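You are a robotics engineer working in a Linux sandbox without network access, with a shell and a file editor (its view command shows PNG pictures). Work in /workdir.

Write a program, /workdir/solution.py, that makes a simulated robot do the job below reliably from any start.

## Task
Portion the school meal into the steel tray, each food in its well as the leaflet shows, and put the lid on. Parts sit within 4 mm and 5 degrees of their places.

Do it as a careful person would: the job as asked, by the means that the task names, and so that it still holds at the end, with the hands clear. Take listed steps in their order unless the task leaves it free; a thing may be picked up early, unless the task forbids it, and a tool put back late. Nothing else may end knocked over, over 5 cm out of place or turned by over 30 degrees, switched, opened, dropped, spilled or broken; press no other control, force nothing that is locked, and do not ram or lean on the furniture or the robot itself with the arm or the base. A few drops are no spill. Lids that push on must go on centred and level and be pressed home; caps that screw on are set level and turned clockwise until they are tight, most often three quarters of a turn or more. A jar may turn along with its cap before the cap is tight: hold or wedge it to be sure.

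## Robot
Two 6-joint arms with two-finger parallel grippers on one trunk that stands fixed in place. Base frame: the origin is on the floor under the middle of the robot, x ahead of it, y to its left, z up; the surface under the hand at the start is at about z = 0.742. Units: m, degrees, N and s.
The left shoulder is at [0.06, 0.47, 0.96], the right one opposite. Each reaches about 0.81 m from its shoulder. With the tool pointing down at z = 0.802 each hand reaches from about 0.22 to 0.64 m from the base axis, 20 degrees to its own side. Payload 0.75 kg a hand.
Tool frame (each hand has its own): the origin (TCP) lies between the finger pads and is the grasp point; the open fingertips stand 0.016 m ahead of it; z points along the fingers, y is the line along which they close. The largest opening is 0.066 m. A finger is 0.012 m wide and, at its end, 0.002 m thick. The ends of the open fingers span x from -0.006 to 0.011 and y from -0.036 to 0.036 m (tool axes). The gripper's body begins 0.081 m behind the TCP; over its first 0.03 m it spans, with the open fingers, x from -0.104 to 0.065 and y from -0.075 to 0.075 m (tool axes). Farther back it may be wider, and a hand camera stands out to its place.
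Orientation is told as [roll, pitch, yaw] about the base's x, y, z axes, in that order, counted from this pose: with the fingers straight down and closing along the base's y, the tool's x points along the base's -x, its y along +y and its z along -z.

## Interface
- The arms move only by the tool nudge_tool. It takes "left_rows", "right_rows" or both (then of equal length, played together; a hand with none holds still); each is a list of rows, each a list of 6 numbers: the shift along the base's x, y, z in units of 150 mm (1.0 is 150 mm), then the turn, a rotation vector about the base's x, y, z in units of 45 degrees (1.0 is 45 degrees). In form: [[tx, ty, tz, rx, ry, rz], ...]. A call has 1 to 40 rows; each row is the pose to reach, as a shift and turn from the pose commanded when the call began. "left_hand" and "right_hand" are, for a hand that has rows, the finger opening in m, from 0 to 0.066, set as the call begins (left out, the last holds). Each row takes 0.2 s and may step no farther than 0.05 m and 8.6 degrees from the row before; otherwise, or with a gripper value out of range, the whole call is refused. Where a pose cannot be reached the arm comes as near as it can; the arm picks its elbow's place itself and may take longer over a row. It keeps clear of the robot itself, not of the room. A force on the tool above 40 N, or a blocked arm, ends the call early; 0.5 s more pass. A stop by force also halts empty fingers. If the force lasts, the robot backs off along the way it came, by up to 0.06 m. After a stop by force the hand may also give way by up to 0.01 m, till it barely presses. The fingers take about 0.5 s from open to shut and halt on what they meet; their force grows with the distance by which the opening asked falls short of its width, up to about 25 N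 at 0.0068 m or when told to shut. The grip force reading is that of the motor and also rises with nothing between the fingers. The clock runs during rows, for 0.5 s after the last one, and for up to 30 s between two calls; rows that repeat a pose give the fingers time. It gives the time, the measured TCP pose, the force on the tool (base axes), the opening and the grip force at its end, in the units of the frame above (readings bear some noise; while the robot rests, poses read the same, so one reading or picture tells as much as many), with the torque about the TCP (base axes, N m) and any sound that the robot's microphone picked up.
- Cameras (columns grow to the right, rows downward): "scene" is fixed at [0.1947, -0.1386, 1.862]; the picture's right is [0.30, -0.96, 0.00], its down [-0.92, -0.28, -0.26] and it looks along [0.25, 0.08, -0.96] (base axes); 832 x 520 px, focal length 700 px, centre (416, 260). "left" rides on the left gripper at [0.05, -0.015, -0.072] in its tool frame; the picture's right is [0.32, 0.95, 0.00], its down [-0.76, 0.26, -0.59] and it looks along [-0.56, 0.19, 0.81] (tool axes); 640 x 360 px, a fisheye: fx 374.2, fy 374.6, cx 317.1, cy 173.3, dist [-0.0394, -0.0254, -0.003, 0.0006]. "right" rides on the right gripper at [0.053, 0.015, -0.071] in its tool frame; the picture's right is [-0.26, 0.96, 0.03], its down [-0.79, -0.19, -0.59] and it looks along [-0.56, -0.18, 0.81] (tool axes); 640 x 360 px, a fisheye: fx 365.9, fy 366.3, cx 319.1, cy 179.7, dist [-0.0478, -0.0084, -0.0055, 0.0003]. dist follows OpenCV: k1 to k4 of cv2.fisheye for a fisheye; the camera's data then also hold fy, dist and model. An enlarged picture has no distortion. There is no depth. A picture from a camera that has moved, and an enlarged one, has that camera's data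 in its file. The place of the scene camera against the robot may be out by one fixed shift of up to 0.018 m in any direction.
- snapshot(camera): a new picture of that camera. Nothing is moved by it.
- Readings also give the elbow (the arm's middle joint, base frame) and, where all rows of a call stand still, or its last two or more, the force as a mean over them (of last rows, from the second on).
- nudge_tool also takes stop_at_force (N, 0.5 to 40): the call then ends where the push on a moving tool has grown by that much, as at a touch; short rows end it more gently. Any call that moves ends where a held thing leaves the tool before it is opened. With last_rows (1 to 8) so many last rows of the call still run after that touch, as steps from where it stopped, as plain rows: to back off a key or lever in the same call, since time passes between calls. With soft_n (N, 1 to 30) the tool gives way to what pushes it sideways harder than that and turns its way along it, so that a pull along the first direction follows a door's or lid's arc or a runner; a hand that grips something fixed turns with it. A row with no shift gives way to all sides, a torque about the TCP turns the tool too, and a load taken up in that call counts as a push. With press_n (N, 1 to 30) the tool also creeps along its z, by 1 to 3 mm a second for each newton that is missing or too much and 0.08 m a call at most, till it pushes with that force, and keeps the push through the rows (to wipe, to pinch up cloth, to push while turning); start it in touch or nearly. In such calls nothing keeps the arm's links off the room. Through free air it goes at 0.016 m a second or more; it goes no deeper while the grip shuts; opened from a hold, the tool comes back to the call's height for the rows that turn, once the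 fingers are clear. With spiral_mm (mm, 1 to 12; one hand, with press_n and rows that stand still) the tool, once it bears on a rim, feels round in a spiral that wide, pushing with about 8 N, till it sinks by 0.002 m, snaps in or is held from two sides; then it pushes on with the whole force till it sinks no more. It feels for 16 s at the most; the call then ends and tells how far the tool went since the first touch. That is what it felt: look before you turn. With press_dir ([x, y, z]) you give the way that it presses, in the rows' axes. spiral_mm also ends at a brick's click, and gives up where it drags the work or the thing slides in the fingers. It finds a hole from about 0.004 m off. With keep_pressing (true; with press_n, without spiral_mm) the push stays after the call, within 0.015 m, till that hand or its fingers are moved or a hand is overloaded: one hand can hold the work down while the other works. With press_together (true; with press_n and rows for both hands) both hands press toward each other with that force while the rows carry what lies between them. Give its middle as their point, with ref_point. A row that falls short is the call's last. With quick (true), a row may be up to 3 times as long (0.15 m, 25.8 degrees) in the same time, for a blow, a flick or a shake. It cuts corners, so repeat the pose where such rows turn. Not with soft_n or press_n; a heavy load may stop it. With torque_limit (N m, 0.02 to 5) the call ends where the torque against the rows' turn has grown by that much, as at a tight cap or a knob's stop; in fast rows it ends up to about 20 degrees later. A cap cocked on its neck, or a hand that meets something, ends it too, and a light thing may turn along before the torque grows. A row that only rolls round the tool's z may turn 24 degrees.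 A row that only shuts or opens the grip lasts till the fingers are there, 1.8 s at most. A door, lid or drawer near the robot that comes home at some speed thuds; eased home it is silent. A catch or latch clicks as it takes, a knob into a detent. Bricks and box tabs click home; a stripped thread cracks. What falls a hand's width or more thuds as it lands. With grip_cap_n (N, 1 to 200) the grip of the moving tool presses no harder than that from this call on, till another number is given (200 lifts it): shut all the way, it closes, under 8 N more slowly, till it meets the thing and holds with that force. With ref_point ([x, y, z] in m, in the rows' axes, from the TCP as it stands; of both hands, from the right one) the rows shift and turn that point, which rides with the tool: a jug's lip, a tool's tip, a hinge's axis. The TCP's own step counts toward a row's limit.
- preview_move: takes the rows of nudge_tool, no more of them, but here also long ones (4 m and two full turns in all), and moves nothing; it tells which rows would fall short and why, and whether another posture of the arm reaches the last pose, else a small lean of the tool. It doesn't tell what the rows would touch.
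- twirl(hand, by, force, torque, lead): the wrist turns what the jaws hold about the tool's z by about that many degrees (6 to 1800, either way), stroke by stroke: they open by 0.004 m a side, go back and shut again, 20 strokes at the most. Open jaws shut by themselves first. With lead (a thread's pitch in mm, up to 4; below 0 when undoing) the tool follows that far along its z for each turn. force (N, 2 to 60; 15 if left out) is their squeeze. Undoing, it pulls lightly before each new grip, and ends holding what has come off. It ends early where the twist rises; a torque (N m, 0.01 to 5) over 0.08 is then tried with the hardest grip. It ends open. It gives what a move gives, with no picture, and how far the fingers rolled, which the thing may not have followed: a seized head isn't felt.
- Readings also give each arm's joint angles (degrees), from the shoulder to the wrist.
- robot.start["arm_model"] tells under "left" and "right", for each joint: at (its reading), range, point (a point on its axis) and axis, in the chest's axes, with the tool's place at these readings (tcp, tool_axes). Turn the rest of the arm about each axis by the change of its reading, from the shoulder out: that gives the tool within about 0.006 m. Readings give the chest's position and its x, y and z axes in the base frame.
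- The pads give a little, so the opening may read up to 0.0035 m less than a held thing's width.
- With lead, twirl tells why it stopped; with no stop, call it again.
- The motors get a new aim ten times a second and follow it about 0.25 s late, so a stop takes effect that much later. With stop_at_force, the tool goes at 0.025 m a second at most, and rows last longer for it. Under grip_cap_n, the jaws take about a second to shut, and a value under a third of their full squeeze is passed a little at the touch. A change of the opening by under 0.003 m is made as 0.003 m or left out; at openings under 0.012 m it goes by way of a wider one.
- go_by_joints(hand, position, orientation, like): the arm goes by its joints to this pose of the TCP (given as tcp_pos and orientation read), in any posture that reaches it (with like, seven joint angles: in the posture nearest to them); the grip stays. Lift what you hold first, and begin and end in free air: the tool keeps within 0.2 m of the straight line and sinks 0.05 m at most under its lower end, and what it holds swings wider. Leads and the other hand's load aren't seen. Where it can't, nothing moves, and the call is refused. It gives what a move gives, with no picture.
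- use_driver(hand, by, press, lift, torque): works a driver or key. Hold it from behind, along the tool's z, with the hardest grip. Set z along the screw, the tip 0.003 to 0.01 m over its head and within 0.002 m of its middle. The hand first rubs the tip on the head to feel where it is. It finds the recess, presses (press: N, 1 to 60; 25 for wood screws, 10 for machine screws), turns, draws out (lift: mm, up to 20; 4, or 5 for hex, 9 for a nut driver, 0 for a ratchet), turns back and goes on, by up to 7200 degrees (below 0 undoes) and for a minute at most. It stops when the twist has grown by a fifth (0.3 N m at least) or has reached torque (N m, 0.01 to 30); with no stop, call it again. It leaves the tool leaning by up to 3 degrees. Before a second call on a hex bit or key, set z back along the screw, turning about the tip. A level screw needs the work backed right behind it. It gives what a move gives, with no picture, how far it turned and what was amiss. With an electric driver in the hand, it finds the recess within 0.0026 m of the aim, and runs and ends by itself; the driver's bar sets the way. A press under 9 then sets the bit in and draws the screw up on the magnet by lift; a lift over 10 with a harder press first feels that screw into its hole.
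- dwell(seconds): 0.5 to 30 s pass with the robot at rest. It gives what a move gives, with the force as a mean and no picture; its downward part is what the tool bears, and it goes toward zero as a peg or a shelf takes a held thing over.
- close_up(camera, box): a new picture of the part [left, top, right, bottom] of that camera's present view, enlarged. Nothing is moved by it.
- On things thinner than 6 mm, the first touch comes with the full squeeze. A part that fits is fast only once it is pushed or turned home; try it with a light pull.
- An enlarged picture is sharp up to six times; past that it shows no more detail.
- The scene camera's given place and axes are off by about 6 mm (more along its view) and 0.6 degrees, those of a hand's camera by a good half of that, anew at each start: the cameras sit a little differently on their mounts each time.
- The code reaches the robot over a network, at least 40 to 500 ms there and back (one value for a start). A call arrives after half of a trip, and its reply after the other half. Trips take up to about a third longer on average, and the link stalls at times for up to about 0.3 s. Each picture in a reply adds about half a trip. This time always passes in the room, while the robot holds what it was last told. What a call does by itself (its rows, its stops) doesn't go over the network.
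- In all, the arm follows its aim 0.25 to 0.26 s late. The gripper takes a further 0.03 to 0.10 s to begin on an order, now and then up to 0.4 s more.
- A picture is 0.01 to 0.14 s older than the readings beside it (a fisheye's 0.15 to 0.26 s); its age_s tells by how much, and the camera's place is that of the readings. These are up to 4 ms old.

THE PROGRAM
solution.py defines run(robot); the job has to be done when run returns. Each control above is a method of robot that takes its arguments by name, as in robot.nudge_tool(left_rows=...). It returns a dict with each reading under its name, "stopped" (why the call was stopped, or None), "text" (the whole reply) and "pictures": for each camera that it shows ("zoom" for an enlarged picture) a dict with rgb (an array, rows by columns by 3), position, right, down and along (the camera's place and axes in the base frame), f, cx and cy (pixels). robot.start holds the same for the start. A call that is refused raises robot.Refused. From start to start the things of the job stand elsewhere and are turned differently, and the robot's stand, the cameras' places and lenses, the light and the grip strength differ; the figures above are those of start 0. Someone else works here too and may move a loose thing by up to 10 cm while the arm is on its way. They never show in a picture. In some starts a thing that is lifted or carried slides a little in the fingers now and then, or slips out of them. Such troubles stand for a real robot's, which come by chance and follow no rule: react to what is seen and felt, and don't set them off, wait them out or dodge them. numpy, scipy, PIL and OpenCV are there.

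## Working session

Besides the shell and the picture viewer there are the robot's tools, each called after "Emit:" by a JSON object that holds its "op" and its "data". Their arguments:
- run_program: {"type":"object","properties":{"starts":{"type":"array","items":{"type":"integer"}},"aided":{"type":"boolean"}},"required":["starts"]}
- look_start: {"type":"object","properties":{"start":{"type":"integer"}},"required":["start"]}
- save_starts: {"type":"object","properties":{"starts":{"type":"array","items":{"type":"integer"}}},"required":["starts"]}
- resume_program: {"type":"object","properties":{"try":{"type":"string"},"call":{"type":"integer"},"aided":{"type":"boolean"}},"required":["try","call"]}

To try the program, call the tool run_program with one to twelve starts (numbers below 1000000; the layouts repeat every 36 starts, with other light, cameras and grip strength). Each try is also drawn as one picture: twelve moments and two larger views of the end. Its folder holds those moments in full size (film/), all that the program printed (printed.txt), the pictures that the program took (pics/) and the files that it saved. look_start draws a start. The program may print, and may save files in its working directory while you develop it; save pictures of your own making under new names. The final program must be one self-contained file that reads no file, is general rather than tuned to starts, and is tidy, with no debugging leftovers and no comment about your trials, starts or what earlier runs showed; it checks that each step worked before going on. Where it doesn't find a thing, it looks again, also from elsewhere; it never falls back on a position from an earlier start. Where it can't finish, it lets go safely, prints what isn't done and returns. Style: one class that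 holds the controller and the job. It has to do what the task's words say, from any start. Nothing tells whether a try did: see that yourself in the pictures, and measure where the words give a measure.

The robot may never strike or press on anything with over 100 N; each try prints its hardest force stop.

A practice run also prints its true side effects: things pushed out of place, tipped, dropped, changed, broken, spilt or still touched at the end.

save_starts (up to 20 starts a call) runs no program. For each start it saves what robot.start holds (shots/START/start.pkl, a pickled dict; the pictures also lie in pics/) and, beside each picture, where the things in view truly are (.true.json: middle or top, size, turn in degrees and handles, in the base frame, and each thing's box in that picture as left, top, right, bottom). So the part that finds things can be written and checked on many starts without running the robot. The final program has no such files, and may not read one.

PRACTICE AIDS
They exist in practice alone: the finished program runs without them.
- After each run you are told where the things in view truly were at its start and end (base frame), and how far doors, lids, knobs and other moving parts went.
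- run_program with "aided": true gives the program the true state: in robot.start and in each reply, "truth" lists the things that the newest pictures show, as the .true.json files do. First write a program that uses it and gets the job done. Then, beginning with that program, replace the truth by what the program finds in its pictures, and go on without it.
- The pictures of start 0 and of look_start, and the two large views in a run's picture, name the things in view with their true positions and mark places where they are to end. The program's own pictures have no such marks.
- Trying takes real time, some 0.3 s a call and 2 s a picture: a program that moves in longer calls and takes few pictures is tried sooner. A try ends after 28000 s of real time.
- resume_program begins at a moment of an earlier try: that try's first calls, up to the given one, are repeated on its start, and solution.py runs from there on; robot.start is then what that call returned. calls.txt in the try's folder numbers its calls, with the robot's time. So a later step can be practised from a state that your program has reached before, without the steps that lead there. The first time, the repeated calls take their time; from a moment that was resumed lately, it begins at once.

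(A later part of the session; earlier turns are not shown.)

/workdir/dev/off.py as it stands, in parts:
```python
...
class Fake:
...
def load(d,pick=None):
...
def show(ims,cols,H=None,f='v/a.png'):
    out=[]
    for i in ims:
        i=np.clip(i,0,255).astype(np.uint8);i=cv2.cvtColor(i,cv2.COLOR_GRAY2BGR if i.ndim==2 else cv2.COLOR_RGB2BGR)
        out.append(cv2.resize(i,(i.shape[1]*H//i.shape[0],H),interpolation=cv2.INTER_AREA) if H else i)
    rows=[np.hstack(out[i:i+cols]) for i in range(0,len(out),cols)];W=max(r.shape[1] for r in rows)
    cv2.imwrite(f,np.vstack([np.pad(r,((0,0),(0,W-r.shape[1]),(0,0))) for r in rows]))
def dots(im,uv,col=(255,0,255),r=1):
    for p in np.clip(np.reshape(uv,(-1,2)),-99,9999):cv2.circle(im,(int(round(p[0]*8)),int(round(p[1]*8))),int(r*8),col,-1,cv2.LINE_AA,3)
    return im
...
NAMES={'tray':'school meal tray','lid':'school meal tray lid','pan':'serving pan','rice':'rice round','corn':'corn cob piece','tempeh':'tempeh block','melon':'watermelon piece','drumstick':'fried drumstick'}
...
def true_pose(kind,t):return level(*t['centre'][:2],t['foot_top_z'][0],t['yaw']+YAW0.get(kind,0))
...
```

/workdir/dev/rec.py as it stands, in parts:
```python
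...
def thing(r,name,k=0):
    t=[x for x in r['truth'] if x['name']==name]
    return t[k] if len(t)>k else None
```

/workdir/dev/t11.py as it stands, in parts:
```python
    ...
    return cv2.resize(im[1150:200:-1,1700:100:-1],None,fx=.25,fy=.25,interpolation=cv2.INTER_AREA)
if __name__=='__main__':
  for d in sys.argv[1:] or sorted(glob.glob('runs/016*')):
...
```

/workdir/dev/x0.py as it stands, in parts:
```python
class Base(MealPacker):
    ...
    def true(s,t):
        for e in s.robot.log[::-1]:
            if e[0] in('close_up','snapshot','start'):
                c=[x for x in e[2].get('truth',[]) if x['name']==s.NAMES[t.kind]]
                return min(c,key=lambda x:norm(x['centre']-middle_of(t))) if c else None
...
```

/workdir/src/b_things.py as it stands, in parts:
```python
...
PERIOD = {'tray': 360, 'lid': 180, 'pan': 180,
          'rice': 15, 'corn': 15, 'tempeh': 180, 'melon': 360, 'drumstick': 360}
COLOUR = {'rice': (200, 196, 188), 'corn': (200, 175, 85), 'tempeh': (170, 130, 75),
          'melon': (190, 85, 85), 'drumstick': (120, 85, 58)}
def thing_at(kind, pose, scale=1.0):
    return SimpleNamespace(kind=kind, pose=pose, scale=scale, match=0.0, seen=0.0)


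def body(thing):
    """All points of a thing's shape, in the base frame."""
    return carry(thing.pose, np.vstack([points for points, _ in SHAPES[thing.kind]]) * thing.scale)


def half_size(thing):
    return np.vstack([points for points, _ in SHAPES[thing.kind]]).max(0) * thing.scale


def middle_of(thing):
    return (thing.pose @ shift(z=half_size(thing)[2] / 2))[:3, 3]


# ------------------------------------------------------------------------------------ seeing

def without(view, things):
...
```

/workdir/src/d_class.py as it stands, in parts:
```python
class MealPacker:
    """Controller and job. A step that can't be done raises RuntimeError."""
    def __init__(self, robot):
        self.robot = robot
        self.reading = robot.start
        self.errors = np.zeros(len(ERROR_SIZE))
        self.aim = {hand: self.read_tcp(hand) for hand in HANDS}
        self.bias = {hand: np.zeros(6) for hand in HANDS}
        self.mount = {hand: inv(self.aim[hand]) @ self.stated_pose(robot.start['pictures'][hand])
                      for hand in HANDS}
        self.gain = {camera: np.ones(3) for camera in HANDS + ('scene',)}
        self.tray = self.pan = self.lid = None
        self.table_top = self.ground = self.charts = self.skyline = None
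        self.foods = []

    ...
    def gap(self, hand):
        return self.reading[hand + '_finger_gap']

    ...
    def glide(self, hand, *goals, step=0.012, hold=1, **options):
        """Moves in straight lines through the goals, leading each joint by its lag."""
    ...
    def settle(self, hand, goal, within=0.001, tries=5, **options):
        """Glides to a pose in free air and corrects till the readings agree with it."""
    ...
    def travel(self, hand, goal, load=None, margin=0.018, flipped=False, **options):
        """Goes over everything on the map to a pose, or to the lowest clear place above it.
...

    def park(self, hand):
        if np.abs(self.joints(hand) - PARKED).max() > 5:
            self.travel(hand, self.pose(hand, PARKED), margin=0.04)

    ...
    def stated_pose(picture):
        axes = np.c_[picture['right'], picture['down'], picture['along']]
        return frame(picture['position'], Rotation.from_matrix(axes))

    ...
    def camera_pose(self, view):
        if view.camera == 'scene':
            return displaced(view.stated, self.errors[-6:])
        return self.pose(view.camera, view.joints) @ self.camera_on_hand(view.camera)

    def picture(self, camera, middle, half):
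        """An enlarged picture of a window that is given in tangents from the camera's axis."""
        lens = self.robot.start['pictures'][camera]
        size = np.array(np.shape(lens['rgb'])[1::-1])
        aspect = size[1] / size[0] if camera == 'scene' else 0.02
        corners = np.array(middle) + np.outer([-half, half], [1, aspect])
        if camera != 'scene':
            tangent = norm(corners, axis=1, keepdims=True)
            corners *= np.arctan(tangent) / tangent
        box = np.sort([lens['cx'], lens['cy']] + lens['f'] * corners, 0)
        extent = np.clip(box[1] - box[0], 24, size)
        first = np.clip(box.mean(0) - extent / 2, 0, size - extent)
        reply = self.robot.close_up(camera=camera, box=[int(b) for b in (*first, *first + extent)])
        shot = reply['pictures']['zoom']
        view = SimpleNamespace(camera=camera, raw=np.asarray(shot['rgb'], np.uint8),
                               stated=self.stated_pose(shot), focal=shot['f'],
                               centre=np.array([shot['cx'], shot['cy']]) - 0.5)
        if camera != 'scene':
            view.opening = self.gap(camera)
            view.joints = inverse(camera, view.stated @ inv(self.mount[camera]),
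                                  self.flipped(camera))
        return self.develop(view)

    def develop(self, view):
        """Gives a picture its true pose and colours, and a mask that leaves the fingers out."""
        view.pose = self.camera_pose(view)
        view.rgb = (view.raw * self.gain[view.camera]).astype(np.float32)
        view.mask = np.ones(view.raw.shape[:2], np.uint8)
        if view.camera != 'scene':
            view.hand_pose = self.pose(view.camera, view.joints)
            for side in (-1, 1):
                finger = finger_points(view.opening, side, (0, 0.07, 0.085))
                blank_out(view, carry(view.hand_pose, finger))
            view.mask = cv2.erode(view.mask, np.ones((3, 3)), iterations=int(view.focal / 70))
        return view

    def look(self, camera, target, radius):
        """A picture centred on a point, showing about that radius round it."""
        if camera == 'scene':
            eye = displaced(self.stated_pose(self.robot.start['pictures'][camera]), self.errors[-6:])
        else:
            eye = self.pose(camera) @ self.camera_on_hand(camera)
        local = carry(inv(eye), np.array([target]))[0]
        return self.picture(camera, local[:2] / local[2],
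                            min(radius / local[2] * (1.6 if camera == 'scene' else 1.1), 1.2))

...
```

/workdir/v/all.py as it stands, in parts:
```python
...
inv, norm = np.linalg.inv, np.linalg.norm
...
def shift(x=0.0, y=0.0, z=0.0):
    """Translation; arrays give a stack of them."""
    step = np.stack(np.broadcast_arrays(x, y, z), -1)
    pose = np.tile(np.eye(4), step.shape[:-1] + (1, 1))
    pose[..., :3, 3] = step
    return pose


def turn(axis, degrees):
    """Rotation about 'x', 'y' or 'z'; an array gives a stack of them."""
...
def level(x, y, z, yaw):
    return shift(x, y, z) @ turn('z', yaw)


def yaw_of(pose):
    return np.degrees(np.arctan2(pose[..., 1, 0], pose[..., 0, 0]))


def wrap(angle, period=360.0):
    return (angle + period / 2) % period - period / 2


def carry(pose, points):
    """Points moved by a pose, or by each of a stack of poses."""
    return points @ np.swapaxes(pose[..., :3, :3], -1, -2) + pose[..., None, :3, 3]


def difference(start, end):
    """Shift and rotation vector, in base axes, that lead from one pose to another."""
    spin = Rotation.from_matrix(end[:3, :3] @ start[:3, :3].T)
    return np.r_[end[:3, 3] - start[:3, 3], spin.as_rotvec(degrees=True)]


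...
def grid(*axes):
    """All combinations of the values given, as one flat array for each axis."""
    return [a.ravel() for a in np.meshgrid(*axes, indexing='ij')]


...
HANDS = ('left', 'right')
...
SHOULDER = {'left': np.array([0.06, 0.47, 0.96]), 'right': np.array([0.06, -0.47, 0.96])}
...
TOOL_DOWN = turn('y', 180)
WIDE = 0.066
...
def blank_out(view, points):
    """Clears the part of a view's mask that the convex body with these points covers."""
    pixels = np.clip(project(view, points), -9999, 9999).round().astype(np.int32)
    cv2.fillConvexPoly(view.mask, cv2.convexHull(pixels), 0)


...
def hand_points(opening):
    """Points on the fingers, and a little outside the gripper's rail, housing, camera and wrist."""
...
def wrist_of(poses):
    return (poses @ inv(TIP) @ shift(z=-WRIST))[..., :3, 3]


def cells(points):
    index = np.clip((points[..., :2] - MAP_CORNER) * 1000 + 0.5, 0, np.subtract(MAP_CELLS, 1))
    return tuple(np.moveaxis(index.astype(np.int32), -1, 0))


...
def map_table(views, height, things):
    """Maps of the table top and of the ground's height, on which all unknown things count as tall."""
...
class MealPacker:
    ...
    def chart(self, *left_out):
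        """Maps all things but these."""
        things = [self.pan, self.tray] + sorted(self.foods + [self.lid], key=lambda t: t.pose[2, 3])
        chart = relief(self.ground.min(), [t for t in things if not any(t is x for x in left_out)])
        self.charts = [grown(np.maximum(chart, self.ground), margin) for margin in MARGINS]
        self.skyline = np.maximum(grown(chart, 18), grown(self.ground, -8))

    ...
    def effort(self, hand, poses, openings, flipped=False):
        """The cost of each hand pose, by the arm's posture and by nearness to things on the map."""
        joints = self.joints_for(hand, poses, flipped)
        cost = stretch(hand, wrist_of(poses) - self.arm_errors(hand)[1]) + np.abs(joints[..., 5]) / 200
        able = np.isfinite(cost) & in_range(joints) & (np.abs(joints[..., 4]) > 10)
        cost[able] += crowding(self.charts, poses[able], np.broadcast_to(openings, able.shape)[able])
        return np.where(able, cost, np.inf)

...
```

View /workdir/v/a.png

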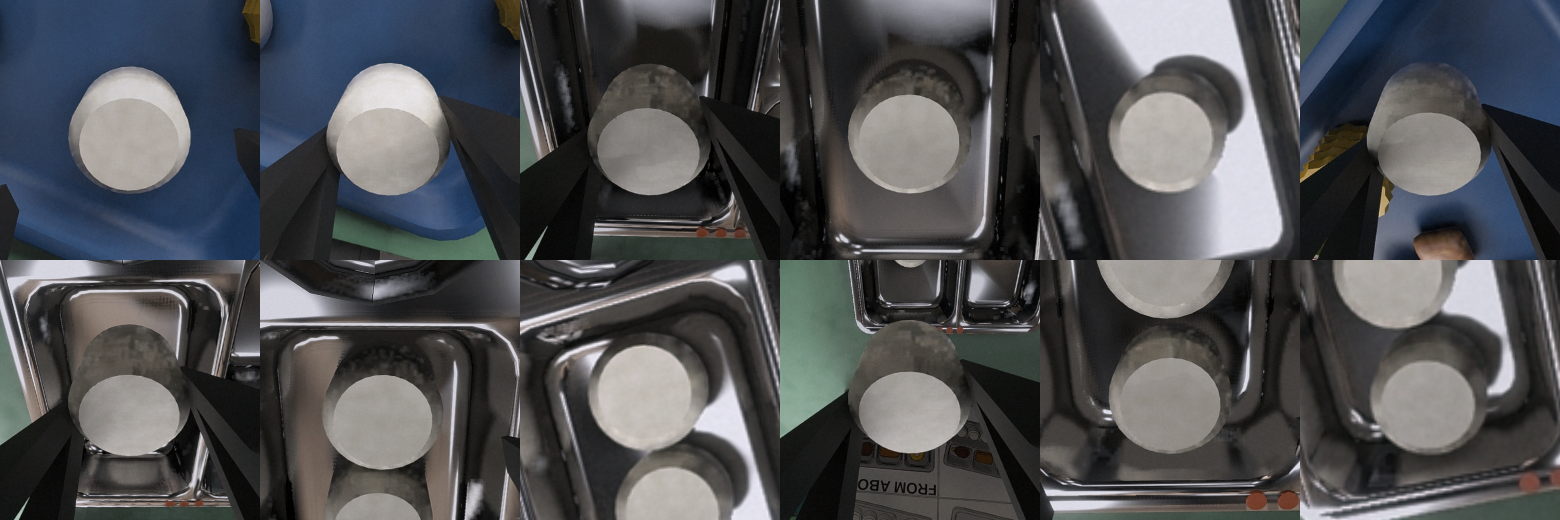

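```bash
cd /workdir && cp -r src v/src_c3 && python - <<'E'
p='src/d_class.py';s=open(p).read()
s=s.replace('''    def park(self, hand):
''','''    def touch(self, hand, points, depth):
        """Presses the fingertips on a level surface, at the first handy one of these points.

        depth is how far the command is to lie under the surface; gives the surface's height."""
        spot, yaw, lean = grid(range(len(points)), np.arange(0, 360, 15), np.arange(-42, 43, 6))
        poses = level(*points[spot].T, yaw) @ TOOL_DOWN @ turn('y', lean)
        cost = self.effort(hand, shift(z=0.012) @ poses, WIDE) + (lean / 6) ** 2 + spot / 20
        if not np.isfinite(cost.min()):
            raise RuntimeError(f'the {hand} hand does not reach what it is to press on')
        pose = poses[cost.argmin()]
        self.travel(hand, pose, opening=WIDE)
        self.settle(hand, shift(z=0.014) @ pose, 0.002)
        for lowered in depth + np.arange(0, 0.02, 0.003):
            self.glide(hand, shift(z=-lowered) @ pose, step=0.003, hold=2)
            if self.pose(hand)[2, 3] - pose[2, 3] + lowered > depth:
                return carry(self.pose(hand), hand_points(WIDE))[:, 2].min()
        raise RuntimeError(f'the {hand} hand found nothing to press on')

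    def park(self, hand):
''')
s=s.replace('''        if camera != 'scene':
            view.opening = self.gap(camera)
''','''        if camera == 'scene':
            view.limbs = self.limbs('left') + self.limbs('right')
        else:
            view.opening = self.gap(camera)
''')
s=s.replace('''        """Gives a picture its true pose and colours, and a mask that leaves the fingers out."""''','''        """Gives a picture its true pose and colours, and a mask that leaves the robot out."""''')
s=s.replace('''        if view.camera != 'scene':
            view.hand_pose''','''        if view.camera == 'scene':
            for limb in view.limbs:
                blank_out(view, limb)
        else:
            view.hand_pose''')
s=s.replace('''    def picture(self, camera, middle, half):''','''    def limbs(self, hand):
        """Convex bodies round the fingers, gripper, forearm and upper arm."""
        points = hand_points(self.gap(hand))
        fingers = (points[:, 2] > -0.08) & (np.abs(points[:, 0]) < 0.04)
        cube = np.transpose(grid(*[(-0.04, 0.04)] * 3))
        wrist, elbow = wrist_of(self.pose(hand)) + cube, self.reading[hand + '_elbow'] + cube
        return [carry(self.pose(hand), points[fingers]), carry(self.pose(hand), points[~fingers]),
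                np.r_[wrist, elbow], np.r_[elbow, SHOULDER[hand] + cube]]

    def picture(self, camera, middle, half):''')
s=s.replace("self.table_top = self.ground = self.charts = self.skyline = None","self.table = self.table_top = self.ground = self.charts = self.skyline = None")
open(p,'w').write(s)

p='src/b_things.py';s=open(p).read()
s=s.replace('''# ------------------------------------------------------------------------------------ seeing
''','''def lies_in(thing, vessel):
    return np.all(np.abs(carry(inv(vessel.pose), middle_of(thing))[0, :2]) < half_size(vessel)[:2])


def misfit(thing, pose):
    """How far a thing is from a pose, in multiples of what the task allows."""
    change = difference(thing.pose, pose)
    spin = wrap(yaw_of(pose) - yaw_of(thing.pose), PERIOD[thing.kind]) * (PERIOD[thing.kind] > 15)
    tilt = np.degrees(norm(thing.pose[:3, 2] - pose[:3, 2]))
    return max(norm(change[:3]) / 0.004, np.hypot(spin, tilt) / 5)


# ------------------------------------------------------------------------------------ seeing
''')
open(p,'w').write(s)
E
cat > dev/w.py <<'E'
"""offline worlds from the saved starts"""
from off import *
import json
def shot_world(n):
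    f=Fake();f.start=pickle.load(open(f'shots/{n}/start.pkl','rb'));m=MealPacker(f)
    T={}
    for g in glob.glob(f'shots/{n}/pics/*.true.json'):
        for t in json.load(open(g))['things']:T[(t['name'],tuple(t['centre']))]=t
    K={v:k for k,v in NAMES.items()};T=list(T.values());sc=[t for t in T if t['name']==NAMES['tray']][0]['size'][1]/.285
    for t in T:
        k=K.get(t['name'])
        if k is None:continue
        th=thing_at(k,true_pose(k,t),sc if k!='pan' else t['size'][1]/.32)
        if k in COLOUR:m.foods.append(th)
        else:setattr(m,k,th)
    m.table=m.tray.pose[2,3];c=f.start['pictures']['scene']
    v=SimpleNamespace(camera='scene',raw=np.asarray(c['rgb']),stated=m.stated_pose(c),focal=c['f'],centre=np.array([c['cx'],c['cy']]),limbs=m.limbs('left')+m.limbs('right'));m.develop(v)
    m.table_top,m.ground=map_table([v],m.table,[m.tray,m.pan,m.lid]);m.chart();m.say=m.note=lambda *a:None
    return m
def pic(m,ghost=(),hands=(),txt=''):
    m.chart();im=np.clip((m.charts[1]-m.ground.min())*3+60*m.table_top+20,0,255).astype(np.uint8);im=cv2.cvtColor(im,cv2.COLOR_GRAY2RGB)
    for t in ghost:cv2.polylines(im,[cv2.convexHull(np.c_[cells(body(t))[::-1]])],True,(255,255,0),4)
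    for h,c in zip(hands,[(255,0,0),(0,255,255)]*9):dots(im,np.c_[cells(carry(h,hand_points(WIDE)))[::-1]],c,6)
    for h in HANDS:cv2.circle(im,[int(x) for x in cells(SHOULDER[h])[::-1]],660,(0,160,255),3)
    im=cv2.resize(im[1150:200:-1,1750:250:-1],None,fx=.17,fy=.17,interpolation=cv2.INTER_AREA);cv2.putText(im,txt,(4,20),0,.6,(255,128,0),2);return im
if __name__=='__main__':show([pic(shot_world(n),txt=str(n)) for n in range(36)],6)
E
cd dev; python w.py
```

```text
(no output)
```

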